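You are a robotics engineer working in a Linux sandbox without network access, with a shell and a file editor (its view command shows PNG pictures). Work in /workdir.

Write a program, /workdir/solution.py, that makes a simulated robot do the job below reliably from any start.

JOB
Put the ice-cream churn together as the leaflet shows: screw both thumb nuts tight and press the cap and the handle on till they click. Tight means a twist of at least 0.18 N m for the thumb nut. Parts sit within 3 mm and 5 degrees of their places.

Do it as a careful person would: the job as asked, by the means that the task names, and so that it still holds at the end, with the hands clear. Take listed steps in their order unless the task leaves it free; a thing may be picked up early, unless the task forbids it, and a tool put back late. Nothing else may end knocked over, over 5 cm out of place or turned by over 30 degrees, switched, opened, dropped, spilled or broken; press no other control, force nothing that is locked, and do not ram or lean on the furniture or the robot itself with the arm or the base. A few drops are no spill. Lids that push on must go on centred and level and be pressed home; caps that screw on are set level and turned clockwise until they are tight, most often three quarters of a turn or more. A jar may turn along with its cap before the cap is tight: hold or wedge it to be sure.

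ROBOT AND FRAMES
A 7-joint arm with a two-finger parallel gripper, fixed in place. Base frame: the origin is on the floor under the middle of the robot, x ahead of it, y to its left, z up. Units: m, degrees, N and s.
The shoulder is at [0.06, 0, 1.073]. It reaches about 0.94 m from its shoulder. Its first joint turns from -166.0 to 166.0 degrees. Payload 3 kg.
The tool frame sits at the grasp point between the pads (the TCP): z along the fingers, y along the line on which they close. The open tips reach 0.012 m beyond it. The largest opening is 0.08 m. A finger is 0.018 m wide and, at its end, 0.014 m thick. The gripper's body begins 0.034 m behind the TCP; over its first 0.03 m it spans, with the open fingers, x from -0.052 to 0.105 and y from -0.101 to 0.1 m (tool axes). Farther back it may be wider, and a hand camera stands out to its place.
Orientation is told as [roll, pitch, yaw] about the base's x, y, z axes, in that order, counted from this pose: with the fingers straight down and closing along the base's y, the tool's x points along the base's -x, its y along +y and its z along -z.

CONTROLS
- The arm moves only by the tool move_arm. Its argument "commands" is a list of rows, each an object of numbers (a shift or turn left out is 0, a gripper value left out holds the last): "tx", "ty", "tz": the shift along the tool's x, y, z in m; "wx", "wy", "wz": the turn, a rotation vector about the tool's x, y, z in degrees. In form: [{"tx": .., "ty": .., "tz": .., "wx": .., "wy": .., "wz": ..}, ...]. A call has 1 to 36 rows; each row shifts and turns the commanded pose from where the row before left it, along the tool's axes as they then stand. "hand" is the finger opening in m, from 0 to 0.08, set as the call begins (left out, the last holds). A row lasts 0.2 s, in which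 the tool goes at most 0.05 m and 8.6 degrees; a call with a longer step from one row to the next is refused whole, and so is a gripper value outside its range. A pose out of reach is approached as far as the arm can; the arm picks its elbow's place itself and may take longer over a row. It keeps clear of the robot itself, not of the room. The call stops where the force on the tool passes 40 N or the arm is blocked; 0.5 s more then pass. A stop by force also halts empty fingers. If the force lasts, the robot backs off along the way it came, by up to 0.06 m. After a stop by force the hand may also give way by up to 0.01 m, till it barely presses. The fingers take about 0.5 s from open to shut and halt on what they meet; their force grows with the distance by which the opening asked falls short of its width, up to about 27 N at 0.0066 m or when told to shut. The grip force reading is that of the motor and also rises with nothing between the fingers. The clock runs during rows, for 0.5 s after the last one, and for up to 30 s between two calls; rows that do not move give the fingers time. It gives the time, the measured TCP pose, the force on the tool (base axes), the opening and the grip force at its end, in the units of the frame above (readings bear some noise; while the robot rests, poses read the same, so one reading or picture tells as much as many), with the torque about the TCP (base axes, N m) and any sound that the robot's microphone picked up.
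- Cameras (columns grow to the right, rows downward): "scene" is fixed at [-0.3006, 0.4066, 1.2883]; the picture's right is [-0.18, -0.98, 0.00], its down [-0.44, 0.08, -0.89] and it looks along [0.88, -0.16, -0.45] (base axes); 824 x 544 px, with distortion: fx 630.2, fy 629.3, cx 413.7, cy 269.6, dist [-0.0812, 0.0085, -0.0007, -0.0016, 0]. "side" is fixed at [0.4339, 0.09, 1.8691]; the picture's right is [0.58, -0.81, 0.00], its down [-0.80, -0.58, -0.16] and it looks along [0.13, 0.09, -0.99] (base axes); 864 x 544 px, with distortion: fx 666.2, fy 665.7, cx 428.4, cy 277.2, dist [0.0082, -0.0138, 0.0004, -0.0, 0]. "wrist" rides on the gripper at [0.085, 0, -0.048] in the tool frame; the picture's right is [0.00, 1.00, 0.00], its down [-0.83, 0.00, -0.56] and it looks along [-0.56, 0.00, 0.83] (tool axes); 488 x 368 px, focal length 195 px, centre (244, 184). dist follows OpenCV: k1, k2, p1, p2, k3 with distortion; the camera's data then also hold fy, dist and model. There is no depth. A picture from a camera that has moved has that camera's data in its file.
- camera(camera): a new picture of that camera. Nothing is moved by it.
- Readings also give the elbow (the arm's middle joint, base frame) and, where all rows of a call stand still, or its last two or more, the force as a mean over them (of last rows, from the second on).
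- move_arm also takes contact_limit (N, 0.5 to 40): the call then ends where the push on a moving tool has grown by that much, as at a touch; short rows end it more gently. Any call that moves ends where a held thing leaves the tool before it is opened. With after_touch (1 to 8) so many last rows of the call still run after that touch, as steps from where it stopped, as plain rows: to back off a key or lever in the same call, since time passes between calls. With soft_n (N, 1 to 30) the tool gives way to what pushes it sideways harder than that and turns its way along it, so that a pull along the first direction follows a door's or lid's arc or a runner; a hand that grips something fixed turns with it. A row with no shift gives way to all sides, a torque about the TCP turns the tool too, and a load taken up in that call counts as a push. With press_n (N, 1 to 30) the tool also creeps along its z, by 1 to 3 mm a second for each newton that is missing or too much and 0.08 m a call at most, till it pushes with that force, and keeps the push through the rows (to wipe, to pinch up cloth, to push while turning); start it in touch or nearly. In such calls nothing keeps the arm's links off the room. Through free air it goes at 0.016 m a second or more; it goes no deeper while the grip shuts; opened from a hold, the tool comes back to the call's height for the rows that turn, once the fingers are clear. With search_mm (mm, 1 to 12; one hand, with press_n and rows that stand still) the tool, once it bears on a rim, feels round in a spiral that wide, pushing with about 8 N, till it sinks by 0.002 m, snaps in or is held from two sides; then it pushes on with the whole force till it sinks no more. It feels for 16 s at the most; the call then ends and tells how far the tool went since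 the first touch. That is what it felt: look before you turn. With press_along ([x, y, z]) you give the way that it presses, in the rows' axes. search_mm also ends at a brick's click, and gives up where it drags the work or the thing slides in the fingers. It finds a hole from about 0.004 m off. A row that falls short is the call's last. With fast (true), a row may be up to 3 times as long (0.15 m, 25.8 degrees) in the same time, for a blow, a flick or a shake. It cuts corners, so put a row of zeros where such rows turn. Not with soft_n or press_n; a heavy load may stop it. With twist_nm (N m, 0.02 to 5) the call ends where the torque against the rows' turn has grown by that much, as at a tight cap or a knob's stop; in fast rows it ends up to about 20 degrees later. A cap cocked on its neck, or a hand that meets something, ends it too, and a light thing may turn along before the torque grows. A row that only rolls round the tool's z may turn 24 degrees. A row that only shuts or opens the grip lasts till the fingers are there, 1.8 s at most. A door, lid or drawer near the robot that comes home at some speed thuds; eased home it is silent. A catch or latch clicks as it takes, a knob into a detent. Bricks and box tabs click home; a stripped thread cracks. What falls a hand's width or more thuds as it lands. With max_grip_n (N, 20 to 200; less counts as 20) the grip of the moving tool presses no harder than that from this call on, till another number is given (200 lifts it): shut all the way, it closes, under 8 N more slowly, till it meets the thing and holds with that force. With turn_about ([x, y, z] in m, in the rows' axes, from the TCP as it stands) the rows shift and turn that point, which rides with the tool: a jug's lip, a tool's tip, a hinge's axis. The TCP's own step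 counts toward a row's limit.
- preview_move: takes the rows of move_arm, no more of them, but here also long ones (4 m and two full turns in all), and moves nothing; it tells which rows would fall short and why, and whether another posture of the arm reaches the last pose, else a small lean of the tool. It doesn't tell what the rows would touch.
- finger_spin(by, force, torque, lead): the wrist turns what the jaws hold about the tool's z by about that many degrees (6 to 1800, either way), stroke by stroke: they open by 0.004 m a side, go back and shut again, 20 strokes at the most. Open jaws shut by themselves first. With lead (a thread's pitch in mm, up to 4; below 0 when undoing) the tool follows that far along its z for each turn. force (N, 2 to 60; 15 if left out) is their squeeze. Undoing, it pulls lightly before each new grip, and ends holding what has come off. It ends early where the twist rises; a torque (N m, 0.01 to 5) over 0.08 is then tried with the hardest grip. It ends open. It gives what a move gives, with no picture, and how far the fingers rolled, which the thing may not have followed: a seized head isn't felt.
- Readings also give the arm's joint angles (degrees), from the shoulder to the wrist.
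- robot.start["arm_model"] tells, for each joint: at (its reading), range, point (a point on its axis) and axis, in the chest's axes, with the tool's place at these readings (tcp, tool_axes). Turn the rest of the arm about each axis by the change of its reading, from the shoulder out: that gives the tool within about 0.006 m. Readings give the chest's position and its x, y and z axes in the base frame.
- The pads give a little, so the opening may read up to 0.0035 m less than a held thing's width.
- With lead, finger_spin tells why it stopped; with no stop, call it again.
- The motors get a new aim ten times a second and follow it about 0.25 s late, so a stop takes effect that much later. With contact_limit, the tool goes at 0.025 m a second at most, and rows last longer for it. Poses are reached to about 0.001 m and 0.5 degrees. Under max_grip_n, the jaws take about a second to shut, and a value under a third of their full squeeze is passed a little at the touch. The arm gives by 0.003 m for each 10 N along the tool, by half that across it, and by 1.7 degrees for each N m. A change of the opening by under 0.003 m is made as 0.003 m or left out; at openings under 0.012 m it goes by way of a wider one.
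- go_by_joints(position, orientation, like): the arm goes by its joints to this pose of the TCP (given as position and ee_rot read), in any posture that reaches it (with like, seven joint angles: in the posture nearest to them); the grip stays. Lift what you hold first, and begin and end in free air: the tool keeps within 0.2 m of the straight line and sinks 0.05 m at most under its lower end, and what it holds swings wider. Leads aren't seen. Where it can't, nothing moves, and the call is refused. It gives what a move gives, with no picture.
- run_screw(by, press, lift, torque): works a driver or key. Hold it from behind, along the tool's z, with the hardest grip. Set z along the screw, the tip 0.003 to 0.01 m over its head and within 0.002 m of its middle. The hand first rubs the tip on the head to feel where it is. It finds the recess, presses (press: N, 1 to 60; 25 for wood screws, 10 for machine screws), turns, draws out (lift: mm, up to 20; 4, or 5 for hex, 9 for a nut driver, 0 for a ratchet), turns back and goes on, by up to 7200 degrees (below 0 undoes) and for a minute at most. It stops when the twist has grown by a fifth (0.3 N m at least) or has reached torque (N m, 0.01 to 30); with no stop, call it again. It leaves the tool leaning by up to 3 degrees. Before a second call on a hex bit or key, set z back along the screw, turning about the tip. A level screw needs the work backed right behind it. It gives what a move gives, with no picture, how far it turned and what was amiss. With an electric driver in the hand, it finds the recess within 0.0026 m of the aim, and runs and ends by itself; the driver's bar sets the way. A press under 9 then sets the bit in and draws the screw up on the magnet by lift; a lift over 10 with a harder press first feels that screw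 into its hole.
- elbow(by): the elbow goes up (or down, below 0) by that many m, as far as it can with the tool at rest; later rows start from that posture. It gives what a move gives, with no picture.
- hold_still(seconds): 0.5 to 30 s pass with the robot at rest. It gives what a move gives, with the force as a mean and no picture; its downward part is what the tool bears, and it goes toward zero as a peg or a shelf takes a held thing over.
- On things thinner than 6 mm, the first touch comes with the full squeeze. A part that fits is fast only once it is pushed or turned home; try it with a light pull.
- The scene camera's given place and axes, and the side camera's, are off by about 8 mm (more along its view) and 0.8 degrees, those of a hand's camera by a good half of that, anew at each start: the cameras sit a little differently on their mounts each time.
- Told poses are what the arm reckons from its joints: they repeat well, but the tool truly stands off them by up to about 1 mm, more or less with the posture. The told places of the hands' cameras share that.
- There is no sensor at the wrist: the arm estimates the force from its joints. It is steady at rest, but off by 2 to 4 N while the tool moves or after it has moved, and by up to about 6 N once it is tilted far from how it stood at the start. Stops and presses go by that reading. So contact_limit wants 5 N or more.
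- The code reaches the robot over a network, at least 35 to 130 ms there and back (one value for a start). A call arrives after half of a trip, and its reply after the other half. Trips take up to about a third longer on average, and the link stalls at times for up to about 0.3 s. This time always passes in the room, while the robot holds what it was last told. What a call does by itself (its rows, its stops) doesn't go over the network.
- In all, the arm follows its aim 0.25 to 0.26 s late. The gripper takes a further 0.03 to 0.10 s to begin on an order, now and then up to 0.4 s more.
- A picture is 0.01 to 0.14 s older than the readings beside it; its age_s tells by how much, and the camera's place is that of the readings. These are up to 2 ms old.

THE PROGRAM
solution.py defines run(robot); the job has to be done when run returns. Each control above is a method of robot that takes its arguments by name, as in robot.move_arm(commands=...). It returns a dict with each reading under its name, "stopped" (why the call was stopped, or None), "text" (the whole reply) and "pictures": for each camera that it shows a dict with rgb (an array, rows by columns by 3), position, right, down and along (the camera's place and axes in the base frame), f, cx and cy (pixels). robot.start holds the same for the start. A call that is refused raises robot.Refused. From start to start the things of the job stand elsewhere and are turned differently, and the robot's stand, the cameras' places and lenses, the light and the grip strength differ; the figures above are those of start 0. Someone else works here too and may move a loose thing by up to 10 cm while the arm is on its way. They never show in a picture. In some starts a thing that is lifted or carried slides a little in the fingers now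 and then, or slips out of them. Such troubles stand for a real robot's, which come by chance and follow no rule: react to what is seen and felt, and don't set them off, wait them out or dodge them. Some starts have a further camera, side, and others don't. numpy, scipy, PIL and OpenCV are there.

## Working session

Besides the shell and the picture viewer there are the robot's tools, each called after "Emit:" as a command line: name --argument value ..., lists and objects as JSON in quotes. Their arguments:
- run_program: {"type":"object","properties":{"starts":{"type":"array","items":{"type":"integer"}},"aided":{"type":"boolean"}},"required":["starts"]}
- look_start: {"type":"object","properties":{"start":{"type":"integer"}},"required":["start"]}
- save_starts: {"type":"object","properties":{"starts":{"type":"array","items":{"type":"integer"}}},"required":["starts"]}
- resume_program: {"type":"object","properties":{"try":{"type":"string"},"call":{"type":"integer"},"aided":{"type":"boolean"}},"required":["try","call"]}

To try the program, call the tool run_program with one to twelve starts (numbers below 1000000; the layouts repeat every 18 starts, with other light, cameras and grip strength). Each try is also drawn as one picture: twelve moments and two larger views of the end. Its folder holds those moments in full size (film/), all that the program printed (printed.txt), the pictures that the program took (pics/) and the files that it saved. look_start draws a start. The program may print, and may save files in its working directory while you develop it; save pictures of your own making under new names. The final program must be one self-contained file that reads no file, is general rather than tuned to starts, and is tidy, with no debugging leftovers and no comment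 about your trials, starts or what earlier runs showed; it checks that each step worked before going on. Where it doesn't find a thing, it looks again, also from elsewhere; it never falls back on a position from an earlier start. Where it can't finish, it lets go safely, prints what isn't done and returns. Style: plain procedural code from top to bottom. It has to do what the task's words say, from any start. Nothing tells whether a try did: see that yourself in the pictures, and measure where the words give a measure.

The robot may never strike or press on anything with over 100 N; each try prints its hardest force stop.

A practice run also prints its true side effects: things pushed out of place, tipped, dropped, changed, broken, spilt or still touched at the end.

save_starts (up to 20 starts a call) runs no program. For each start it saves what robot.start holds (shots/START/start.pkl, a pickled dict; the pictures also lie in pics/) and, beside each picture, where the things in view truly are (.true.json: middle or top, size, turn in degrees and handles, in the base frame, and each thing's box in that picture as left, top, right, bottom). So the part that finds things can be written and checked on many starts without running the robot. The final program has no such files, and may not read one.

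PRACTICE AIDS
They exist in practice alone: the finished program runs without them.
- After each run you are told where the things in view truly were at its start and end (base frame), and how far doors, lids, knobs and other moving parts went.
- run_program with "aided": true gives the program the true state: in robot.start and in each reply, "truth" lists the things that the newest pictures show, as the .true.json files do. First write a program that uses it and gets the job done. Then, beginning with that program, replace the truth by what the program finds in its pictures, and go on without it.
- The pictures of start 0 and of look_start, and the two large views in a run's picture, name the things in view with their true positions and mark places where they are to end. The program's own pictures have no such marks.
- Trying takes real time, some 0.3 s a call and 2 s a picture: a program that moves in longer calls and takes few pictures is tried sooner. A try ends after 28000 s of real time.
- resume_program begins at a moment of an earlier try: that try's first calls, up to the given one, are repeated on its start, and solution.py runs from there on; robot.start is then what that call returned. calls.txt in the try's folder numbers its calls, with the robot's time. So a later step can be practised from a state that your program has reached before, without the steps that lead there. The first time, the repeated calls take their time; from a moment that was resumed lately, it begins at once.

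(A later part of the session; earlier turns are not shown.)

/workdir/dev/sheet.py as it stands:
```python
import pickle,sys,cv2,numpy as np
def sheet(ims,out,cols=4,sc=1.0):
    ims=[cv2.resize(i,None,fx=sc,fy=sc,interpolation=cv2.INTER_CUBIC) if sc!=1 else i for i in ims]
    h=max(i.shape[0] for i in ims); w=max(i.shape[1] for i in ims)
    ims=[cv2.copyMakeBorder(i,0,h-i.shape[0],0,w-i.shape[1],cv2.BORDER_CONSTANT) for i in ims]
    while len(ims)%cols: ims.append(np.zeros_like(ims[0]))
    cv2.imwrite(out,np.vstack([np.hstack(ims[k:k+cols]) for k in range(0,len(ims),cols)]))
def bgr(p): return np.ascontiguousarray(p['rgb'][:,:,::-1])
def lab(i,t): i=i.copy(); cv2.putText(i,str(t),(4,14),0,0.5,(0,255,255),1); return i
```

```bash
cd /workdir; cat src/j_steps.py; cat dev/dbg.py; cat dev/x7.py; cat dev/drop.py
```

```text
# ---------------------------------------------------------------- moving a part

def still_held():
    return NOW["width"] > 1.5 * MM


def follow_grip(name, view):
    """See whether the held part has slid down or swung between the pads, and note how it sits."""
    if not still_held():
        raise Trouble("it slipped out of the fingers")
    kind, tool, grip = kind_of(name), view["tool"], HELD[name]
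    axis, others = tool[:3, 1], neighbours(name, tool @ grip)
    down = unit(np.cross(axis, np.cross(axis, UP)))
    arm = tool[:3, :3] @ apply(grip, SHAPES[kind]["middle"])
    freedom, swings = np.array([[*down, 0, 0, 0]]), (0,)
    if abs(np.cross(arm, down) @ axis) > 8 * MM:
        freedom, swings = np.vstack([freedom, [*np.cross(axis, arm), *axis]]), (0, 8, -8, 16, -16)
    options = []
    for slide, swung in product(np.arange(0, min(SHAPES[kind]["high"][2] / 2, 0.016), 3 * MM), swings):
        guess = shifted(tool @ pose(about(Y, swung)) @ grip, slide * down)
        T, score = fit(kind, guess, [view], (3, 2, 1.5), freedom, others, down)
        change = inv(tool) @ T @ inv(grip)
        slid, swung = tool[:3, :3] @ change[:3, 3] @ down, angle(change[:3, 2], UP)
        slipped = slid > 1.3 * MM or swung > 2.5
        options.append((score - 5 * abs(slid) - 0.006 * swung - 0.02 * slipped, score, slipped, T))
    _, score, slipped, T = max(options, key=lambda option: option[0])
    change = inv(tool) @ T @ inv(grip)  #D
    log("  in hand %.2f slid %.1f swung %.1f" % (score, tool[:3, :3] @ change[:3, 3] @ down * 1000, np.degrees(rotvec_of(change[:3, :3])[1])), "w%.1f" % (NOW["width"] * 1000), "believed", versus(name, tool @ grip))  #D
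    if score < 0.12:
        raise Trouble("it is not seen in the fingers")
    if slipped:
        HELD[name] = inv(tool) @ T
        log("  SLIPPED")  #D
    return slipped


def refit_grip(name, view):
    """Find how a part sits in the hand after the shutting fingers have turned it."""
    T = view["tool"] @ HELD[name]
    fits = [fit(kind_of(name), T @ pose(p=shift * MM * X), [view], (10, 6, 4, 2.5, 1.5))
            for shift in (-12, -6, 0, 6, 12)]
    HELD[name] = inv(view["tool"]) @ max(fits, key=lambda f: f[1])[0]
    log("  refit", [round(f[1], 2) for f in fits], versus(name, view["tool"] @ HELD[name]))  #D


def pick(robot, name, plan):
    """Take the part as planned and lift it."""
    kind, take, lying = kind_of(name), plan["take"], WORLD[name]
    set_hand(robot, plan["opening"])
    travel(robot, back(take, APPROACH))
    T, score = fit(kind, lying, [snap(robot)], (2.5, 1.5), SLIDING, neighbours(name, lying))
    log("  before", score, T[:3, 3] - WORLD[name][:3, 3])  #D
    if score < 0.2 or norm((T - lying)[:3, 3]) > 2 * MM:
        raise Trouble("it is no longer where it was")
    go(robot, back(take, 0.03), 0.005, contact_limit=8)
    go(robot, take, 0.002, contact_limit=8)
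    set_hand(robot, 0.0)
    miss = (inv(take) @ NOW["tool"])[:3, 3]
    log("  shut", miss, state())  #D
    taken = still_held() and abs(NOW["width"] - plan["width"]) < 3 * MM
    if taken and in_churn(name):
        taken = move(robot, shifted(NOW["tool"], 6 * MM * UP), MM, contact_limit=10)
    if not taken:
        set_hand(robot, plan["opening"])
        raise Trouble("it could not be taken")
    MISSED.pop(name, None)
    HELD[name], WORLD[name] = shifted(plan["grip"], -miss * [1, 0, 1]), take @ plan["grip"]
    go(robot, shifted(take, 0.015 * UP), 0.003)
    go(robot, shifted(take, plan["lift"] * UP), 0.008)
    view = snap(robot)
    if kind in SKEWS and angle(lying[:3, 1], WORLD[name][:3, 1]) > 5:
        refit_grip(name, view)
    follow_grip(name, view)


def lower(robot, name, goal, slack):
    """Feed the held part down until it bears; where it catches, try a little to each side."""
    nudges = [pose(p=p) for p in [(0, 0, 0), *circle(0.8 * MM, 0, 5), *circle(1.6 * MM, 0, 8)]]
    if name == "crank":
        nudges[1:1] = [pose(about(UP, twist)) for twist in (5, -5, 10, -10)]

    def height():
        return (NOW["tool"] @ HELD[name] - goal)[2, 3]

    for count, nudge in enumerate(nudges):
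        if count:
            free = height() + 3 * MM
            go(robot, shifted(NOW["tool"], 3 * MM * UP))
            go(robot, shifted(goal @ nudge @ inv(HELD[name]), free * UP))
        move(robot, shifted(goal @ nudge @ inv(HELD[name]), -7 * MM * UP), MM, contact_limit=6)
        log("  lowered", count, (NOW["tool"] @ HELD[name] - goal)[:3, 3], state())  #D
        if height() > slack or not still_held():
            follow_grip(name, snap(robot))
        if height() < -6 * MM:
            raise Trouble("nothing was felt under it")
        if height() < slack:
            return
    if name not in ("can", "dasher") or height() > 0.02:
        raise Trouble("it did not go home")


def release(robot, name, opening):
    WORLD[name] = NOW["tool"] @ HELD.pop(name)
    set_hand(robot, opening)
    go(robot, back(NOW["tool"], 0.015), 0.003)
    go(robot, back(NOW["tool"], APPROACH - 0.015), 0.01)


def deliver(robot, name, goal, rise, opening):
    """Carry the held part over its goal, lower it and let it go."""
    over = shifted(goal, rise * UP)
    into_churn = goal[2, 3] > ROOM["table"] + 0.012 and norm((goal - WORLD["tub"])[:2, 3]) < 0.11
    travel(robot, over @ inv(HELD[name]))
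    for _ in range(3):
        go(robot, over @ inv(HELD[name]))
        view = snap(robot)
        if not follow_grip(name, view):
            break
    if into_churn:
        T, score = fit_tub([view], (3, 2, 1.5))
        log("  hover tub", score, T[:3, 3] - WORLD["tub"][:3, 3], versus("tub", WORLD["tub"]))  #D
        if score < 0.15 or norm((T - WORLD["tub"])[:3, 3]) > 2 * MM:
            raise Trouble("the tub is no longer where it was")
    lower(robot, name, goal, (SEATS[name][4] if into_churn else 6 if name == "dasher" else 20) * MM)
    release(robot, name, opening)


def carry(robot, name, plan):
    """Move the part as planned; one that can't be left at its goal is set down in the open."""
    try:
        pick(robot, name, plan)
        deliver(robot, name, plan["goal"], plan["rise"], plan["release"])
    except Trouble as trouble:
        log("  carry:", trouble, state())  #D
        if name in HELD and still_held():
            off = (NOW["tool"] @ HELD[name] - plan["goal"])[:3, 3]
            if norm(off[:2]) < 0.01 and off[2] < plan["rise"]:
                go(robot, shifted(NOW["tool"], (plan["rise"] - off[2]) * UP), 0.003)
            returning = WORLD[name], plan["lift"], plan["opening"]
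            deliver(robot, name, *(plan_setting_down(name) or returning))
        raise


def let_go(robot):
    """Set down what the hand still holds, and draw back; a part that fell is to be sought anew."""
    for name in list(HELD):
        if still_held():
            floor = shifted(NOW["tool"], (ROOM["table"] - NOW["tool"][2, 3]) * UP)
            move(robot, floor, 2 * MM, contact_limit=6)
            set_hand(robot, min(NOW["width"] + 0.012, 0.08))
            WORLD[name] = NOW["tool"] @ HELD.pop(name)
        elif norm((NOW["tool"] @ HELD.pop(name) - seat_of(name))[:2, 3]) < 0.012:
            WORLD[name] = seat_of(name)
        else:
            del WORLD[name]
    move(robot, back(NOW["tool"], 0.03), 0.005, contact_limit=8)


# ---------------------------------------------------------------- the assembly

# name: (the part it is centred on, x and z of its place on the tub, the height it is lowered from,
#        the height under which it has entered), mm
SEATS = {
    "can": ("tub", 0, 14, 110, 4),
    "dasher": ("can", 0, 18, 120, 8),
    "lid": ("can", 0, 118.5, 95, 4.5),
    "bridge": ("tub", 0, 151.9, 62, 8),
    "nut 1": ("tub", 98, 164, 20, 3),
    "nut 2": ("tub", -98, 164, 20, 3),
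    "bush": ("bridge", 0, 153.8, 60, 4),
    "crank": ("bush", 0, 175.3, 38, 7),
    "cap": ("bush", 0, 194.5, 20, 4.5),
    "handle": ("crank", 61, 185, 30, 8),
}
THREAD = 7 * MM
FAST = set()
SET_ASIDE = set()


def top_of(name):
    return apply(WORLD[name], SHAPES[kind_of(name)]["high"] * UP)


def askew(name):
    """By how many degrees the part is turned from the line of the bridge."""
    return wrap(heading(WORLD[name][:3, 0]) - heading(WORLD["tub"][:3, 0]), 180)


def seat_of(name):
    """The pose that the part is to end in."""
    base, x, z = SEATS[name][:3]
    if name == "handle":
        return WORLD[base] @ pose(p=[PIN_X, 0, 10 * MM])
    T = WORLD["tub"] @ pose(about(UP, askew("dasher") if name == "crank" else 0), [x * MM, 0, z * MM])
    return shifted(T, (top_of(base) - top_of("tub")) * [1, 1, 0])


def height_over_seat(name):
    """How far the part stands over its place; infinite if it is beside it, tilted or turned."""
    kind, T, seat = kind_of(name), WORLD[name], seat_of(name)
    off = T[:3, 3] - seat[:3, 3]
    if kind != "crank":
        off = middle_of(name) - apply(seat, SHAPES[kind]["middle"])
    yaw = wrap(heading(T[:3, 0]) - heading(seat[:3, 0]), 180 if kind == "bridge" else 360)
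    log("  off seat", name, off, angle(T[:3, 2], seat[:3, 2]), float(yaw))  #D
    turned = abs(yaw) > {"dasher": 3, "bridge": 3, "crank": 25}.get(kind, 360)
    tilted = angle(T[:3, 2], seat[:3, 2]) > (3 if SHAPES[kind]["size"] > 0.1 else 6)
    return np.inf if norm(off[:2]) > 3 * MM or tilted or turned else off[2]


def loose_near(name):
    """The parts still to be fitted that lie close to the named one, nearest first."""
    gaps = {other: norm(cloud_of(other) - middle_of(name), axis=1).min()
            for other in SEATS if other != name and other not in FITTED}
    return [other for other in sorted(gaps, key=gaps.get) if gaps[other] < 0.15]


def make_room(robot, name):
    """Set aside the nearest loose part that can be taken, or else push the named one clear."""
    for other in loose_near(name):
        if other != "dasher" and (other, name) not in SET_ASIDE:
            SET_ASIDE.add((other, name))
            measure(robot, other)
            plan = plan_restanding(other, 0.04)
            if plan:
                log("plan", other, "aside", desc(plan["take"]), "->", desc(plan["goal"]))  #D
                return carry(robot, other, plan)
    shove = None if in_churn(name) else plan_shove(name)
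    if not shove:
        raise Trouble("it can't be taken where it lies")
    log("plan", name, "shove", desc(shove[0]), "->", desc(shove[1]))  #D
    set_hand(robot, 0.0)
    travel(robot, back(shove[0], APPROACH))
    go(robot, shove[0], 0.002, contact_limit=8)
    move(robot, shove[1], 0.003, contact_limit=10)
    WORLD[name] = shifted(WORLD[name], 0.85 * (NOW["tool"] - shove[0])[:3, 3])
    go(robot, shifted(NOW["tool"], 0.01 * unit((shove[0] - shove[1])[:3, 3])), 0.003)
    go(robot, back(NOW["tool"], APPROACH), 0.008)


def fetch(robot, name):
    """Bring the part to its place, or first stand it where a grip for that can be had."""
    kind, seat, rise = kind_of(name), seat_of(name), SEATS[name][3] * MM
    if kind == "nut":
        seat = shifted(seat, THREAD * UP)
    lift = max(seat[2, 3] + rise - WORLD[name][2, 3], 0.02) if in_churn(name) else 0.04
    spins = range(0, 360, 30) if SHAPES[kind]["round"] else (0, 180) if kind == "bridge" else (0,)
    options = grip_options(name, GRIPS[kind], STEEPEST[kind])
    plan = plan_move(name, options, lift, [[spun(seat, spin) for spin in spins]], rise)
    if not plan:
        log("restanding")  #D
        DEAD_ENDS.setdefault(name, []).append(WORLD[name])
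        plan = plan_restanding(name, lift)
    if not plan:
        return make_room(robot, name)
    log("plan", name, round(float(plan["cost"]), 1), desc(plan["take"]), "->", desc(plan["goal"] @ inv(plan["grip"])), plan["grip"][:3, 3], "goal tilt %.0f" % angle(plan["goal"][:3, 2], UP))  #D
    FAST.discard(name)
    HEARD.clear()
    carry(robot, name, plan)


def screw_down(robot, name):
    """Turn the nut until it is tight; one that was tight too early is first undone a little."""
    tool = upright_hand(top_of(name) - MM * UP, 0.042, name)
    lowest = seat_of(name)[2, 3] + 14.5 * MM
    set_hand(robot, 0.042)
    travel(robot, back(tool, 0.03))
    go(robot, tool, 0.002, contact_limit=8)
    if name in FAST:
        FAST.discard(name)
        note(robot.finger_spin(by=-360, force=60, lead=-1.25))
    for _ in range(6):
        reply = note(robot.finger_spin(by=720, force=60, torque=0.3, lead=1.25))
        log("  spun", reply["fingers rolled"], NOW["tool"][:3, 3] - seat_of(name)[:3, 3], state()[:90])  #D
        if "torque asked for" in (reply["stopped"] or ""):
            FAST.add(name)
            break
        if NOW["tool"][2, 3] < lowest:
            go(robot, shifted(NOW["tool"], (lowest + MM - NOW["tool"][2, 3]) * UP))
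    WORLD[name] = seat_of(name)
    go(robot, back(NOW["tool"], 0.04), 0.008)


def clicked():
    return any("snap" in sound or "click" in sound for sound in HEARD)


def press_home(robot, name):
    """Push on the part with the shut fingertips until it clicks."""
    tool = upright_hand(top_of(name) + 0.014 * UP, 0.0, name)
    set_hand(robot, 0.0)
    travel(robot, back(tool, 0.02))
    go(robot, tool, 0.004, contact_limit=8)
    for force in (10, 15, 20, 25, 30):
        note(robot.move_arm(commands=[{}] * 10, press_n=force))
        log("  pressed", force, NOW["tool"][:3, 3] - tool[:3, 3], state())  #D
        if clicked():
            FAST.add(name)
            break
    go(robot, back(tool, 0.03), 0.005)


def straighten_crank(robot):
    """Where the crank has got turned from the line of the bridge, set it back by its hub."""
    for _ in range(3):
        measure(robot, "crank")
        log("  crank askew", float(askew("crank")))  #D
        if abs(askew("crank")) < 2.5:
            return
        hub = apply(WORLD["crank"], 15 * MM * UP)
        sides = heading(WORLD["crank"][:3, 0]), heading(-WORLD["crank"][:3, 0])
        tool = upright_hand(hub, 0.04, "crank", sides)
        set_hand(robot, 0.04)
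        travel(robot, back(tool, APPROACH))
        go(robot, tool, 0.002, contact_limit=8)
        set_hand(robot, 0.0)
        go(robot, tool @ pose(about(UP, askew("crank"))), degrees=2)
        change = NOW["tool"] @ inv(tool)
        for name in {"crank", "handle"} & set(FITTED):
            WORLD[name] = change @ WORLD[name]
        set_hand(robot, 0.04)
        go(robot, back(NOW["tool"], APPROACH), 0.005)
        set_hand(robot, 0.08)


def install(robot, name):
    """Look at the part and do what is still missing, until it sits fast at its place."""
    fasten = {"nut": screw_down, "cap": press_home, "handle": press_home}.get(kind_of(name))
    troubles = 0
    for _ in range(14):
        try:
            set_hand(robot, 0.08)
            for lost in set(SEATS) - set(WORLD) - {name}:
                measure(robot, lost)
            if troubles > 1 and name in WORLD:
                for other in loose_near(name):
                    measure(robot, other)
            measure(robot, name)
            if troubles and not in_churn(name):
                measure(robot, SEATS[name][0])
            height = height_over_seat(name)
            if height < 2 * MM and (name in FAST or not fasten):
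                return
            if fasten and height < THREAD + 3 * MM:
                fasten(robot, name)
            else:
                fetch(robot, name)
            troubles = 0
        except (Trouble, robot.Refused) as trouble:
            print("%s: %s; trying again" % (name, trouble))
            log("TROUBLE", state())  #D
            troubles += 1
            let_go(robot)
    raise Trouble("the %s could not be fitted" % name)


def run(robot):
    learn_arm(robot.start)
    try:
        survey(robot)
        save("survey")  #D
        assemble(robot)
        print("The churn is put together.")
    except (Trouble, robot.Refused) as trouble:
        missing = [name for name in SEATS if name not in FITTED] or ["the last check of the crank"]
        print("Stopped: %s. Not done: %s." % (trouble, ", ".join(missing)))
    move(robot, shifted(NOW["tool"], 0.05 * UP), 0.01, contact_limit=8)


def assemble(robot):
    for name in SEATS:
        if name in FITTED: continue  #D
        install(robot, name)
        FITTED.append(name)
        if name in ("cap", "handle"):
            straighten_crank(robot)
        save(name)  #D

# ---- dev helpers
import pickle, os, time, traceback
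np.set_printoptions(precision=2,suppress=True,linewidth=170)
NAMES={'churn tub':'tub','churn can':'can','churn dasher':'dasher','can lid':'lid','churn bridge':'bridge','white bush':'bush','red crank':'crank','thumb nut':'nut','shaft cap':'cap','crank handle':'handle','crank board':'wide board','dasher board':'narrow board','leaflet':'leaflet'}
_LOG=open('log.txt','w'); _print=print
def print(*a,**k): _print(*a,file=_LOG,flush=True)
PICS=[]; TRUTH={}; T00=time.process_time(); CALLS=[0]
def snap(robot):
    note(robot.hold_still(seconds=0.5))
    r=robot.camera(camera="wrist"); p=r["pictures"]["wrist"]
    PICS.append(dict(pic=p,tool=NOW['tool'].copy(),width=NOW['width'],truth=r.get('truth'),world={k:v.copy() for k,v in WORLD.items()},held=dict(HELD),mount=MOUNT['error'].copy()))
    seen={}
    for t in r.get('truth') or []: seen.setdefault(NAMES.get(t['name']),[]).append(t)
    for k,ts in seen.items():
        old=TRUTH.get(k,[])
        if k=='nut' and len(ts)==1 and old:
            far=[o for o in old if norm(np.subtract(o['centre'],ts[0]['centre']))>0.02]; ts=ts+far[-1:]
        elif k and k!='nut' and old and k not in HELD and ts[0]['centre'][2]>old[0]['centre'][2]-0.015 and norm(np.subtract(old[0]['centre'],ts[0]['centre']))>0.004: print('      truth: %s moved'%k,old[0]['centre'],'->',ts[0]['centre'])
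        TRUTH[k]=ts
    return make_view(p, NOW["tool"], NOW["width"])
def desc(T): return '%s t%.1f h%.0f y%.1f'%((T[:3,3]*1000).round(1),angle(T[:3,2],UP),heading(T[:3,2]),heading(T[:3,0]))
def versus(name,T):
    k=kind_of(name); m=apply(T,SHAPES[k]['middle'])
    if k not in TRUTH: return ''
    t=min(TRUTH[k],key=lambda t:norm(m-t['centre']))
    return '| err %s true t%s y%s'%(((m-t['centre'])*1000).round(1),t['tilt'],t['yaw'])
def log(tag,*a,name=None,T=None):
    out=[]
    for x in a:
        if isinstance(x,np.ndarray) and x.shape==(4,4): out.append(desc(x))
        elif isinstance(x,np.ndarray): out.append(str((x*1000).round(1)))
        elif isinstance(x,float): out.append('%.2f'%x)
        else: out.append(str(x))
    if name:
        T=WORLD.get(name) if T is None else T
        if T is not None: out+=[desc(T),versus(name,T)]
    print('[%.0f c%.0f p%d]'%(NOW['reply']['time'],time.process_time()-T00,len(PICS)-1),tag,name or '',*out,flush=True)
def save(tag):
    pickle.dump(dict(WORLD=WORLD,HELD=HELD,ROOM=ROOM,MOUNT=MOUNT,ARM=ARM,FITTED=FITTED,FAST=FAST,NOW={k:v for k,v in NOW.items() if k!='reply'}),open('state_%s.pkl'%tag.replace(' ',''),'wb'))
    print('saved',tag,'t=',NOW['reply']['time'])
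def restore(robot,path):
    for k,v in pickle.load(open(path,'rb')).items():
        if k=='FITTED': FITTED[:]=v
        else: globals()[k].update(v)
    note(robot.hold_still(seconds=0.5))
def state():
    r=NOW['reply']; extra=[l for l in r['text'].split('\n') if not l.startswith(('time','position','ee_rot','wrist_force','torque','gripper_','joint angles','elbow','chest','truth','joints allow','stopped in','mean f'))]
    return 'F%s w%.1f %s %s'%(r['wrist_force'],r['gripper_width']*1000,(r['stopped'] or '')[:70],extra or '')
_run=globals().get('run')
def run(robot):
    try: (globals().get('xrun') or _run)(robot)
    except Exception: print(traceback.format_exc()); _print(traceback.format_exc()[-300:])
    finally:
        pickle.dump(PICS,open('pics.pkl','wb')); save('end')
# resume after a drop: fit just that part
CASES={362:('031_start59','can','dasher'),354:('031_start66','can','dasher'),622:('031_start55','lid','bridge'),1358:('031_start71','bush','crank'),1414:('031_start65','nut2','bush')}
def xrun(robot):
    d,st,name=CASES[int(robot.start['time'])]
    restore(robot,'/workdir/runs/%s/state_%s.pkl'%(d,st)); del WORLD[name]
    install(robot,name); print('INSTALLED',name)
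# dev harness: let parts fall on purpose, once each, at a random phase of the carry
import random
DROP={}
def plan_drops(robot):
    seed=int(abs(robot.start['pictures']['scene']['position'][0])*1e6); R=random.Random(seed)
    for n in SEATS:
        if R.random()<DROP_P.get(kind_of(n),0): DROP[n]=R.choice(['lift','travel','travel','travel','hover']),R.uniform(.1,.9)
    print('drops',DROP)
def fall(robot,name):
    log('FORCED DROP',name,DROP.pop(name),desc(NOW['tool']@HELD[name]))
    set_hand(robot,NOW['width']+.006); note(robot.hold_still(seconds=.5)); set_hand(robot,0.)
_by_joints=by_joints; _follow=follow_grip; _install=install; _assemble=assemble
def by_joints(robot,T,joints):
    for n in HELD:
        if DROP.get(n,'-')[0]=='travel':
            q=NOW['joints']+DROP[n][1]*(joints-NOW['joints']); _by_joints(robot,forward(q)[0],q); fall(robot,n)
    return _by_joints(robot,T,joints)
def follow_grip(name,view):
    ph=DROP.get(name,'-')[0]
    if ph=='lift' or ph=='hover' and norm((NOW['tool']@HELD[name]-seat_of(name))[:2,3])<.01: fall(ROBOT[0],name)
    return _follow(name,view)
ROBOT=[]
def assemble(robot):
    ROBOT.append(robot); plan_drops(robot); _assemble(robot)
DROP_P=dict(can=.4,dasher=.5,lid=.5,bridge=.5,nut=.3,bush=.5,crank=.5,cap=.5,handle=.5)
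```

```bash
cd /workdir; ls runs | tail -20; cat dev/sl.sh; cat dev/lib.py; cat dev/pv.py; grep -n "" runs/037_start85/log.txt | sed -n '/plan cap/,$p' | cut -c1-260 | head -60
```

```text
030_start57
030_start62
030_start69
031_start55
031_start58
031_start59
031_start65
031_start66
031_start71
032_start59
033_start66
034_start55
035_start71
036_start65
037_start73
037_start74
037_start78
037_start81
037_start85
037_start87
#!/bin/sh
# short log of a run
sed -e 's/ c[0-9]* / /' -e 's/  */ /g' -e 's/F\[[^]]*\]//' -e 's/ h-\{0,1\}[0-9]* y/ y/g' /workdir/runs/$1*/log.txt | grep -v -e '\] tub tub' -e ' aloft ' -e '\] -> ' -e 'TROUBLE' -e 'hover tub' -e 'before' | cut -c1-${2:-150}
import os,sys,glob,json,pickle,time; sys.path.insert(0,'/workdir/dev')
from sheet import *
for _f in sorted(glob.glob('/workdir/src/*.py')): exec(compile(open(_f).read(),_f,'exec'),globals())
np.set_printoptions(precision=2,suppress=True,linewidth=170)
NAMES={'churn tub':'tub','churn can':'can','churn dasher':'dasher','can lid':'lid','churn bridge':'bridge','white bush':'bush','red crank':'crank','thumb nut':'nut','shaft cap':'cap','crank handle':'handle','crank board':'wide board','dasher board':'narrow board','leaflet':'leaflet'}
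SURVEYS={int(f.split('start')[1].split('/')[0]):f for f in sorted(glob.glob('/workdir/runs/00[67]_start*/pics.pkl'))}
def load(i):
    D=pickle.load(open(SURVEYS[i],'rb')); MOUNT['error']=np.eye(4); learn_arm(D['start'])
    V=[dict(make_view(q['pic'],pose(q['R'],q['pos']),q['width']),tag=q['tag']) for q in D['pics']]
    tr={}
    for q in D['pics']:
        for t in q['truth']: tr[(NAMES.get(t['name']),tuple(t['centre']))]=t
    return V,[(k[0],t) for k,t in tr.items()]
def draw(items,view,size=300,pad=1.3,others=(),whole=False):
    uv=np.vstack([project(view,apply(T,seen_edges(k,T,view,others)[0])) for k,T in items]+[np.zeros((0,2))])
    if whole:
        im=cv2.resize(bgr(view),None,fx=whole,fy=whole,interpolation=cv2.INTER_CUBIC); uv=(uv+.5)*whole-.5
    else:
        b=project(view,apply(items[0][1],SHAPES[items[0][0]]['cloud']))
        c=(b.min(0)+b.max(0))/2; r=min(250,(b.max(0)-b.min(0)).max()/2*pad)
        k=size/(2*r); A=np.array([[k,0,size/2-k*c[0]],[0,k,size/2-k*c[1]]])
        im=cv2.warpAffine(bgr(view),A,(size,size),flags=cv2.INTER_CUBIC); uv=uv@A[:,:2].T+A[:,2]
    for u in uv: cv2.circle(im,(int(round(u[0])),int(round(u[1]))),1 if not whole else 0,(255,0,255),-1)
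    return im
MOUNTS=pickle.load(open('/workdir/dev/mounts.pkl','rb'))
def loadc(i):
    V,tr=load(i); MOUNT['error']=MOUNTS[i]; [mounted(v) for v in V]; WORLD.clear(); HELD.clear(); return V,tr
def from_truth(k,t):
    R=about(UP,t['yaw'])
    if 'board' in k: return pose(R,t['centre'][:2]+[0.74])
    return pose(R,np.array(t['centre'])-R@SHAPES[k]['middle'])
def desc(T): return '%s tilt %.1f hd %.1f yaw %.1f'%(T[:3,3]*1000,angle(T[:3,2],UP),heading(T[:3,2]),heading(T[:3,0]))

def log(*a,**k): pass
def loadrun(d,state='end'):
    d=glob.glob('/workdir/runs/'+d)[0]; S=pickle.load(open(d+'/state_%s.pkl'%state,'rb'))
    for k,v in S.items():
        if k=='FITTED': FITTED[:]=v
        else: globals()[k].clear(); globals()[k].update(v)
    return pickle.load(open(d+'/pics.pkl','rb'))
def V_(q): return make_view(q['pic'],q['tool'],q['width'])
def truth_of(P,name,T):
    k=kind_of(name); m=apply(T,SHAPES[k]['middle']); ts=[t for q in P for t in q['truth'] if NAMES.get(t['name'])==k]
    return min(ts,key=lambda t:norm(m-t['centre']))
# pv.py run idx... : show the program's own pictures with the believed poses drawn in
from lib import *
import glob
run=glob.glob('/workdir/runs/%s*'%sys.argv[1])[0]
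P=pickle.load(open(run+'/pics.pkl','rb')); print(len(P))
plain='-p' in sys.argv; idx=[int(a) for a in sys.argv[2:] if a!='-p'] or range(len(P))
ims=[]
for i in idx:
    q=P[i]; MOUNT['error']=q['mount']; v=make_view(q['pic'],q['tool'],q['width'])
    W=dict(q['world']); W.update({k:q['tool']@g for k,g in q['held'].items()})
    items=[(kind_of(k),T) for k,T in W.items()]
    ims.append(lab(draw([] if plain else items,v,others=items,whole=2 if len(idx)<=4 else 1),i))
sheet(ims,'/workdir/v/t.png',2 if len(idx)<=4 else 4)
```

```bash
cd /workdir; grep -n "" runs/037_start85/log.txt | grep -n -i "cap" | cut -c1-250 | head -40; sed -n '/saved crank/,$p' runs/037_start85/log.txt | cut -c1-260 | head -50
```

```text
12:12:[64 c125 p15] survey cap 0.42 [501.5  45.5 740.4] t0.4 h174 y-64.3 | err [0.5 0.5 0.9] true t0 y-19.0
138:138:[1167 c242 p97] measured cap 0.46 [501.5  45.4 740.8] t0.5 h-107 y-5.1 | err [0.5 0.4 1.3] true t0 y-19.0
139:139:[1167 c242 p97]   off seat  cap [  -9.6 -243.5 -193.7] 0.55 42.86
140:140:[1167 c243 p97] plan  cap 1.50 [501.5  45.3 754.8] t179.5 h73 y-46.6 -> [511.1 288.9 948.4] t180.0 h0 y-48.0 [-0.  0. 14.] goal tilt 0
148:148:[1221 c245 p103] measured cap 0.27 [517.1 292.2 936.2] t18.6 h-165 y140.8 | err [-1.6 -1.5 -1.8] true t42 y-25.0
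149:149:[1221 c245 p103]   off seat  cap [3.3 2.8 1.3] 18.58 -171.29
150:150:[1221 c245 p103] plan  cap 1.20 [516.1 291.9 950.3] t166.4 h15 y-165.3 -> [513.4 286.1 948.1] t175.0 h132 y132.1 [ 2.3  0.  14. ] goal tilt 0
161:161:[1274 c247 p110] measured cap 0.23 [516.2 286.9 928.7] t16.2 h154 y-131.8 | err [ 40.   46.9 161.9] true t100 y43.0
162:162:[1274 c249 p110]   aloft cap 0.14 [573.2 212.1 928.7] t101.1 h123 y30.1 | err [ 94.6 -21.9 152.1] true t100 y43.0
163:163:[1274 c252 p110]      -> cap 0.11 [554.3 222.5 927.5] t86.0 h-5 y78.2 | err [ 88.7 -19.2 153.1] true t100 y43.0
164:164:[1274 c252 p110]   aloft cap 0.10 [592.5 212.1 893. ] t80.2 h-57 y-5.8 | err [123.1 -35.9 119.5] true t100 y43.0
165:165:[1274 c253 p110]      -> cap 0.11 [588.  208.9 911.9] t105.2 h150 y55.0 | err [106.9 -27.9 134.7] true t100 y43.0
166:166:[1274 c253 p110]   aloft cap 0.09 [441.9 344.9 927.3] t74.5 h46 y-50.1 | err [-26.3 109.7 154.6] true t100 y43.0
167:167:[1274 c256 p110]      -> cap 0.08 [453.1 346.6 920.9] t46.3 h139 y82.0 | err [-25.5 109.6 151.7] true t100 y43.0
168:168:[1274 c256 p110]   aloft cap 0.08 [597.2 205.4 870.4] t2.9 h152 y124.9 | err [122.8 -35.4 103.9] true t100 y43.0
169:169:[1274 c256 p110]      -> cap 0.00 [596.7 205.6 870.4] t0.0 h0 y0.0 | err [122.8 -35.4 103.9] true t100 y43.0
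170:170:[1274 c256 p110]   aloft cap 0.08 [436.5 395.8 900. ] t131.3 h-108 y-26.9 | err [-39.5 148.7 119.4] true t100 y43.0
171:171:[1274 c257 p110]      -> cap 0.00 [444.  398.2 874.4] t43.4 h178 y-139.9 | err [-35.8 157.4 105.6] true t100 y43.0
172:172:[1274 c257 p110]   aloft cap 0.07 [585.2 227.3 749.8] t87.9 h83 y173.4 | err [112.2  -5.3 -24.9] true t100 y43.0
173:173:[1274 c257 p110]      -> cap 0.00 [585.2 227.3 749.8] t87.9 h83 y173.4 | err [112.2  -5.3 -24.9] true t100 y43.0
174:174:[1274 c257 p110] searched cap 0.11 [588.  208.9 911.9] t105.2 h150 y55.0 | err [106.9 -27.9 134.7] true t100 y43.0
176:176:[1338 c273 p125]   aloft cap 0.06 [564.5 224.6 932.6] t101.2 h-69 y33.3 | err [ 93.5 -24.2 155.9] true t100 y43.0
177:177:[1338 c277 p125]      -> cap 0.14 [570.8 214.8 922.3] t21.6 h141 y4.6 | err [ 94.4 -24.3 155.2] true t100 y43.0
178:178:[1338 c277 p125]   aloft cap 0.05 [446.5 362.6 923.1] t70.4 h-109 y92.3 | err [-30.1 114.  151. ] true t100 y43.0
179:179:[1338 c281 p125]      -> cap 0.13 [447.7 359.5 921.3] t25.4 h-153 y139.3 | err [-29.6 116.9 154. ] true t100 y43.0
180:180:[1338 c281 p125]   aloft cap 0.04 [609.5 211.8 875.7] t53.9 h161 y-130.1 | err [129.  -27.  105.6] true t100 y43.0
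181:181:[1338 c285 p125]      -> cap 0.02 [592.3 216.7 875.8] t90.1 h-22 y68.0 | err [126.2 -27.6 100.8] true t100 y43.0
182:182:[1338 c285 p125]   aloft cap 0.04 [574.3 212.2 916.2] t41.3 h-70 y-125.6 | err [102.2 -34.1 147.5] true t100 y43.0
183:183:[1338 c289 p125]      -> cap 0.09 [580.6 217.5 919.9] t164.0 h146 y105.7 | err [104.7 -22.2 136.7] true t100 y43.0
184:184:[1338 c289 p125]   aloft cap 0.04 [436.2 387.5 872.7] t20.0 h-15 y-26.0 | err [-35.  145.8 105.7] true t100 y43.0
185:185:[1338 c292 p125]      -> cap 0.01 [435.3 376.  875.4] t90.2 h107 y-162.4 | err [-41.2 143.2 100.3] true t100 y43.0
186:186:[1338 c292 p125]   aloft cap 0.03 [437.7 379.5 902.7] t143.6 h-135 y-160.4 | err [-39.9 134.9 120.9] true t100 y43.0
187:187:[1338 c295 p125]      -> cap 0.04 [421.6 380.2 912.7] t80.5 h-48 y-141.2 | err [-46.8 132.9 139.1] true t100 y43.0
188:188:[1392 c305 p131] find again cap 0.14 [0.04, 0.14, 0.05] [570.8 214.8 922.3] t21.6 h141 y4.6 | err [ 94.4 -24.3 155.2] true t100 y43.0
189:189:cap: the cap was not found; trying again
192:192:[1459 c321 p146]   aloft cap 0.07 [576.9 217.2 928.6] t104.2 h-180 y84.2 | err [ 94.7 -23.8 151.5] true t100 y43.0
193:193:[1459 c326 p146]      -> cap 0.14 [572.  220.3 921.8] t25.8 h-114 y-21.8 | err [ 96.5 -24.1 154.5] true t100 y43.0
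194:194:[1459 c326 p146]   aloft cap 0.06 [445.6 364.3 928.3] t101.8 h-107 y154.8 | err [-31.  115.3 151.6] true t100 y43.0
195:195:[1459 c331 p146]      -> cap 0.12 [437.8 357.6 926.7] t78.1 h-2 y-37.0 | err [-27.9 116.2 153.4] true t100 y43.0
196:196:[1459 c331 p146]   aloft cap 0.04 [595.4 215.6 868.7] t22.4 h-2 y23.4 | err [124.7 -25.5 101.5] true t100 y43.0
saved crank t= 1146.8
[1167 c242 p97] measured cap 0.46 [501.5  45.4 740.8] t0.5 h-107 y-5.1 | err [0.5 0.4 1.3] true t0 y-19.0
[1167 c242 p97]   off seat  cap [  -9.6 -243.5 -193.7] 0.55 42.86
[1167 c243 p97] plan  cap 1.50 [501.5  45.3 754.8] t179.5 h73 y-46.6 -> [511.1 288.9 948.4] t180.0 h0 y-48.0 [-0.  0. 14.] goal tilt 0
[1176 c243 p98]   before  0.51 [-0.1  0.1  0. ]
[1183 c243 p98]   shut  [-0.1  0.1  0.5] F[-0.3, -0.5, 2.9] w18.6  
[1187 c243 p99]   in hand 0.46 slid -0.2 swung 0.0  w18.6 believed | err [-0.3 -0.7  1.1] true t0 y-18.0
[1195 c243 p100]   in hand 0.44 slid -0.2 swung 0.0  w18.6 believed | err [ 0.4 -0.4  0.5] true t1 y-20.0
[1195 c243 p100]   hover tub  0.58 [ 0.1 -0.1  0. ] | err [ 0.6  0.4 -0.5] true t0 y-48.0
[1200 c243 p100]   lowered  0 [ 1.  -0.1  2. ] F[0.1, -0.1, 4.1] w18.6 stopped in row 22: the force on the tool changed by as much as was ask 
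[1221 c244 p103] tub tub 0.54 [509.6 289.3 739.9] t0.0 h0 y-47.9 | err [ 0.6  0.3 -0.5] true t0 y-48.0
[1221 c245 p103] measured cap 0.27 [517.1 292.2 936.2] t18.6 h-165 y140.8 | err [-1.6 -1.5 -1.8] true t42 y-25.0
[1221 c245 p103]   off seat  cap [3.3 2.8 1.3] 18.58 -171.29
[1221 c245 p103] plan  cap 1.20 [516.1 291.9 950.3] t166.4 h15 y-165.3 -> [513.4 286.1 948.1] t175.0 h132 y132.1 [ 2.3  0.  14. ] goal tilt 0
[1228 c246 p104]   before  0.32 [-0.1 -0.9  0. ]
[1235 c246 p104]   shut  [-0.5  0.2 -0.1] F[-0.9, -1.9, 4.7] w19.4  
[1240 c246 p105]   in hand 0.20 slid 3.4 swung 0.0  w19.4 believed | err [-0.3 -0.1 -2.5] true t30 y-23.0
[1240 c246 p105]   SLIPPED 
[1246 c246 p106]   in hand 0.13 slid -0.3 swung 0.0  w19.4 believed | err [-1.3  1.7 -5.5] true t49 y-94.0
[1246 c246 p106]   hover tub  0.62 [ 0.2 -0.2  0. ] | err [ 0.6  0.3 -0.5] true t0 y-48.0
[1250 c246 p106]   lowered  0 [ 0.6 -0.3  4.6] F[-0.4, 0.8, 4.0] w19.4 stopped in row 18: the force on the tool changed by as much as was ask 
[1251 c246 p107]   in hand 0.21 slid 1.0 swung 0.0  w19.4 believed | err [-1.2  1.5 -5.4] true t49 y-93.0
[1257 c246 p107]   lowered  1 [ 1.2 -1.  -2.3] F[0.6, 1.2, 3.4] w19.4 stopped in row 15: the force on the tool changed by as much as was ask 
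[1274 c247 p110] tub tub 0.52 [509.7 289.4 739.9] t0.0 h0 y-47.9 | err [ 0.7  0.4 -0.5] true t0 y-48.0
[1274 c247 p110] measured cap 0.23 [516.2 286.9 928.7] t16.2 h154 y-131.8 | err [ 40.   46.9 161.9] true t100 y43.0
[1274 c249 p110]   aloft cap 0.14 [573.2 212.1 928.7] t101.1 h123 y30.1 | err [ 94.6 -21.9 152.1] true t100 y43.0
[1274 c252 p110]      -> cap 0.11 [554.3 222.5 927.5] t86.0 h-5 y78.2 | err [ 88.7 -19.2 153.1] true t100 y43.0
[1274 c252 p110]   aloft cap 0.10 [592.5 212.1 893. ] t80.2 h-57 y-5.8 | err [123.1 -35.9 119.5] true t100 y43.0
[1274 c253 p110]      -> cap 0.11 [588.  208.9 911.9] t105.2 h150 y55.0 | err [106.9 -27.9 134.7] true t100 y43.0
[1274 c253 p110]   aloft cap 0.09 [441.9 344.9 927.3] t74.5 h46 y-50.1 | err [-26.3 109.7 154.6] true t100 y43.0
[1274 c256 p110]      -> cap 0.08 [453.1 346.6 920.9] t46.3 h139 y82.0 | err [-25.5 109.6 151.7] true t100 y43.0
[1274 c256 p110]   aloft cap 0.08 [597.2 205.4 870.4] t2.9 h152 y124.9 | err [122.8 -35.4 103.9] true t100 y43.0
[1274 c256 p110]      -> cap 0.00 [596.7 205.6 870.4] t0.0 h0 y0.0 | err [122.8 -35.4 103.9] true t100 y43.0
[1274 c256 p110]   aloft cap 0.08 [436.5 395.8 900. ] t131.3 h-108 y-26.9 | err [-39.5 148.7 119.4] true t100 y43.0
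[1274 c257 p110]      -> cap 0.00 [444.  398.2 874.4] t43.4 h178 y-139.9 | err [-35.8 157.4 105.6] true t100 y43.0
[1274 c257 p110]   aloft cap 0.07 [585.2 227.3 749.8] t87.9 h83 y173.4 | err [112.2  -5.3 -24.9] true t100 y43.0
[1274 c257 p110]      -> cap 0.00 [585.2 227.3 749.8] t87.9 h83 y173.4 | err [112.2  -5.3 -24.9] true t100 y43.0
[1274 c257 p110] searched cap 0.11 [588.  208.9 911.9] t105.2 h150 y55.0 | err [106.9 -27.9 134.7] true t100 y43.0
[1338 c258 p125] tub tub 0.55 [509.7 289.5 739.9] t0.0 h0 y-47.9 | err [ 0.7  0.5 -0.5] true t0 y-48.0
[1338 c273 p125]   aloft cap 0.06 [564.5 224.6 932.6] t101.2 h-69 y33.3 | err [ 93.5 -24.2 155.9] true t100 y43.0
[1338 c277 p125]      -> cap 0.14 [570.8 214.8 922.3] t21.6 h141 y4.6 | err [ 94.4 -24.3 155.2] true t100 y43.0
[1338 c277 p125]   aloft cap 0.05 [446.5 362.6 923.1] t70.4 h-109 y92.3 | err [-30.1 114.  151. ] true t100 y43.0
[1338 c281 p125]      -> cap 0.13 [447.7 359.5 921.3] t25.4 h-153 y139.3 | err [-29.6 116.9 154. ] true t100 y43.0
[1338 c281 p125]   aloft cap 0.04 [609.5 211.8 875.7] t53.9 h161 y-130.1 | err [129.  -27.  105.6] true t100 y43.0
[1338 c285 p125]      -> cap 0.02 [592.3 216.7 875.8] t90.1 h-22 y68.0 | err [126.2 -27.6 100.8] true t100 y43.0
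[1338 c285 p125]   aloft cap 0.04 [574.3 212.2 916.2] t41.3 h-70 y-125.6 | err [102.2 -34.1 147.5] true t100 y43.0
[1338 c289 p125]      -> cap 0.09 [580.6 217.5 919.9] t164.0 h146 y105.7 | err [104.7 -22.2 136.7] true t100 y43.0
[1338 c289 p125]   aloft cap 0.04 [436.2 387.5 872.7] t20.0 h-15 y-26.0 | err [-35.  145.8 105.7] true t100 y43.0
[1338 c292 p125]      -> cap 0.01 [435.3 376.  875.4] t90.2 h107 y-162.4 | err [-41.2 143.2 100.3] true t100 y43.0
[1338 c292 p125]   aloft cap 0.03 [437.7 379.5 902.7] t143.6 h-135 y-160.4 | err [-39.9 134.9 120.9] true t100 y43.0
```

```bash
cd /workdir/dev; OMP_NUM_THREADS=1 python3 pv.py 037_start85 100 101 102 103 -p; cd ..; grep -h -A8 "plan  cap" runs/03*/log.txt runs/02*/log.txt | grep lowered | cut -c1-120; sed -n '/saved nut 2/,/saved crank/p' runs/037_start85/log.txt | cut -c1-220
```

```text
363
[1400 c261 p122]   lowered  0 [0.6 0.2 1.2] F[-2.0, -0.4, 2.2] w18.8 stopped in row 24: the force on the tool changed by
[1505 c502 p123]   lowered  0 [0.2 0.6 1.4] F[-0.5, -0.8, 2.5] w18.9 stopped in row 22: the force on the tool changed by
[1300 c258 p110]   lowered  0 [-0.4  0.2 -0.1] F[2.1, 0.8, -0.2] w19.2 stopped in row 34: the force on the tool changed 
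[1361 c263 p116]   lowered  0 [0.7 0.5 1.2] F[0.9, -1.8, -0.3] w18.5 stopped in row 22: the force on the tool changed by
[1709 c325 p168]   lowered  0 [ 0.2 -0.4  0.5] F[1.4, -0.6, -1.7] w18.8 stopped in row 23: the force on the tool changed
[1486 c416 p123]   lowered  0 [ 0.4 -0.3  2. ] F[-0.8, 0.2, 2.9] w19.1 stopped in row 22: the force on the tool changed 
[1242 c257 p109]   lowered  0 [0.3 0.7 1.3] F[2.7, -0.2, 2.3] w18.9 stopped in row 23: the force on the tool changed by 
[1234 c251 p102]   lowered  0 [ 0.8 -0.2  1.1] F[1.4, 3.1, 0.4] w18.5 stopped in row 24: the force on the tool changed b
[1200 c243 p100]   lowered  0 [ 1.  -0.1  2. ] F[0.1, -0.1, 4.1] w18.6 stopped in row 22: the force on the tool changed 
[1250 c246 p106]   lowered  0 [ 0.6 -0.3  4.6] F[-0.4, 0.8, 4.0] w19.4 stopped in row 18: the force on the tool changed 
[1251 c193 p120]   lowered  [0. 0. 0.] [0.4 0.8 1.9] F[-0.3, -1.3, 1.5] w18.3 stopped in row 24: the force on the tool c
saved nut 2 t= 985.9
[1013 c228 p79] measured bush 0.59 [729.2 -20.5 750.7] t0.6 h-171 y-19.8 | err [0.1 0.5 1.2] true t0 y-48.0
[1013 c228 p79]   off seat  bush [ 218.4 -309.3 -143. ] 0.63 28.14
[1013 c232 p79] plan  bush 1.50 [728.9 -20.5 775.7] t179.4 h9 y99.0 -> [510.7 288.8 918.7] t180.0 h0 y132.1 [-0.  0. 25.] goal tilt 0
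[1025 c232 p80]   before  0.79 [0.1 0.1 0. ]
[1031 c232 p80]   shut  [ 0.  -0.6 -0.5] F[-2.4, -0.4, 3.5] w27.4  
[1035 c232 p81]   in hand 0.53 slid 0.2 swung 0.0  w27.4 believed | err [0.6 0.2 0.6] true t1 y-48.0
[1040 c232 p82]   in hand 0.46 slid -0.3 swung 0.0  w27.0 believed | err [-0.1 -0.   1.1] true t1 y5.0
[1040 c232 p82]   hover tub  0.58 [ 0.2 -0.3  0. ] | err [ 0.8  0.4 -0.5] true t0 y-48.0
[1055 c232 p82]   lowered  0 [0.6 0.3 1.3] F[-0.1, 0.0, 0.7] w27.0 stopped in row 29: the force on the tool changed by as much as was ask 
[1073 c233 p85] tub tub 0.49 [509.7 289.4 739.9] t0.0 h0 y-47.9 | err [ 0.7  0.4 -0.5] true t0 y-48.0
[1073 c234 p85] measured bush 0.70 [511.2 288.9 894.4] t0.2 h-115 y-38.1 | err [ 0.2 -0.1  0.9] true t0 y4.0
[1073 c234 p85]   off seat  bush [0.6 0.1 0.6] 0.18 9.78
saved bush t= 1072.8
[1090 c236 p88] measured crank 0.42 [ 723.7 -124.3  750.4] t0.3 h29 y131.3 | err [ 0.4 -0.2  0.2] true t0 y131.0
[1090 c236 p88]   off seat  crank [ 212.5 -413.2 -164.9] 0.29 178.50
[1090 c236 p88] plan  crank 1.10 [ 723.8 -124.3  764.4] t179.7 h-151 y131.3 -> [511.2 288.9 929.2] t180.0 h0 y-47.2 [ 0. -0. 14.] goal tilt 0
[1097 c236 p89]   before  0.64 [-0.2 -0.2  0. ]
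[1103 c236 p89]   shut  [0.9 0.2 0.3] F[-0.5, 0.6, 1.4] w23.9  
[1107 c236 p90]   in hand 0.48 slid 0.4 swung 0.2  w23.9 believed | err [ 0.5 -0.3  0.3] true t0 y132.0
[1115 c238 p91]   in hand 0.38 slid 0.5 swung -0.3  w23.9 believed | err [-0.7 -0.   0.8] true t0 y-46.0
[1115 c238 p91]   hover tub  0.59 [-0.2 -0.1  0. ] | err [ 0.7  0.4 -0.5] true t0 y-48.0
[1126 c238 p91]   lowered  0 [0.1 0.1 0.5] F[-1.5, 0.1, 4.0] w23.9 stopped in row 5: the force on the tool changed by as much as was aske 
[1147 c239 p94] tub tub 0.53 [509.6 289.4 739.9] t0.0 h0 y-48.0 | err [ 0.6  0.4 -0.5] true t0 y-48.0
[1147 c240 p94] measured crank 0.59 [511.9 289.1 916.6] t3.1 h-49 y-47.9 | err [ 0.1 -0.3  0.8] true t3 y-48.0
[1147 c240 p94]   off seat  crank [0.8 0.2 1.3] 3.09 -0.56
saved crank t= 1146.8
```

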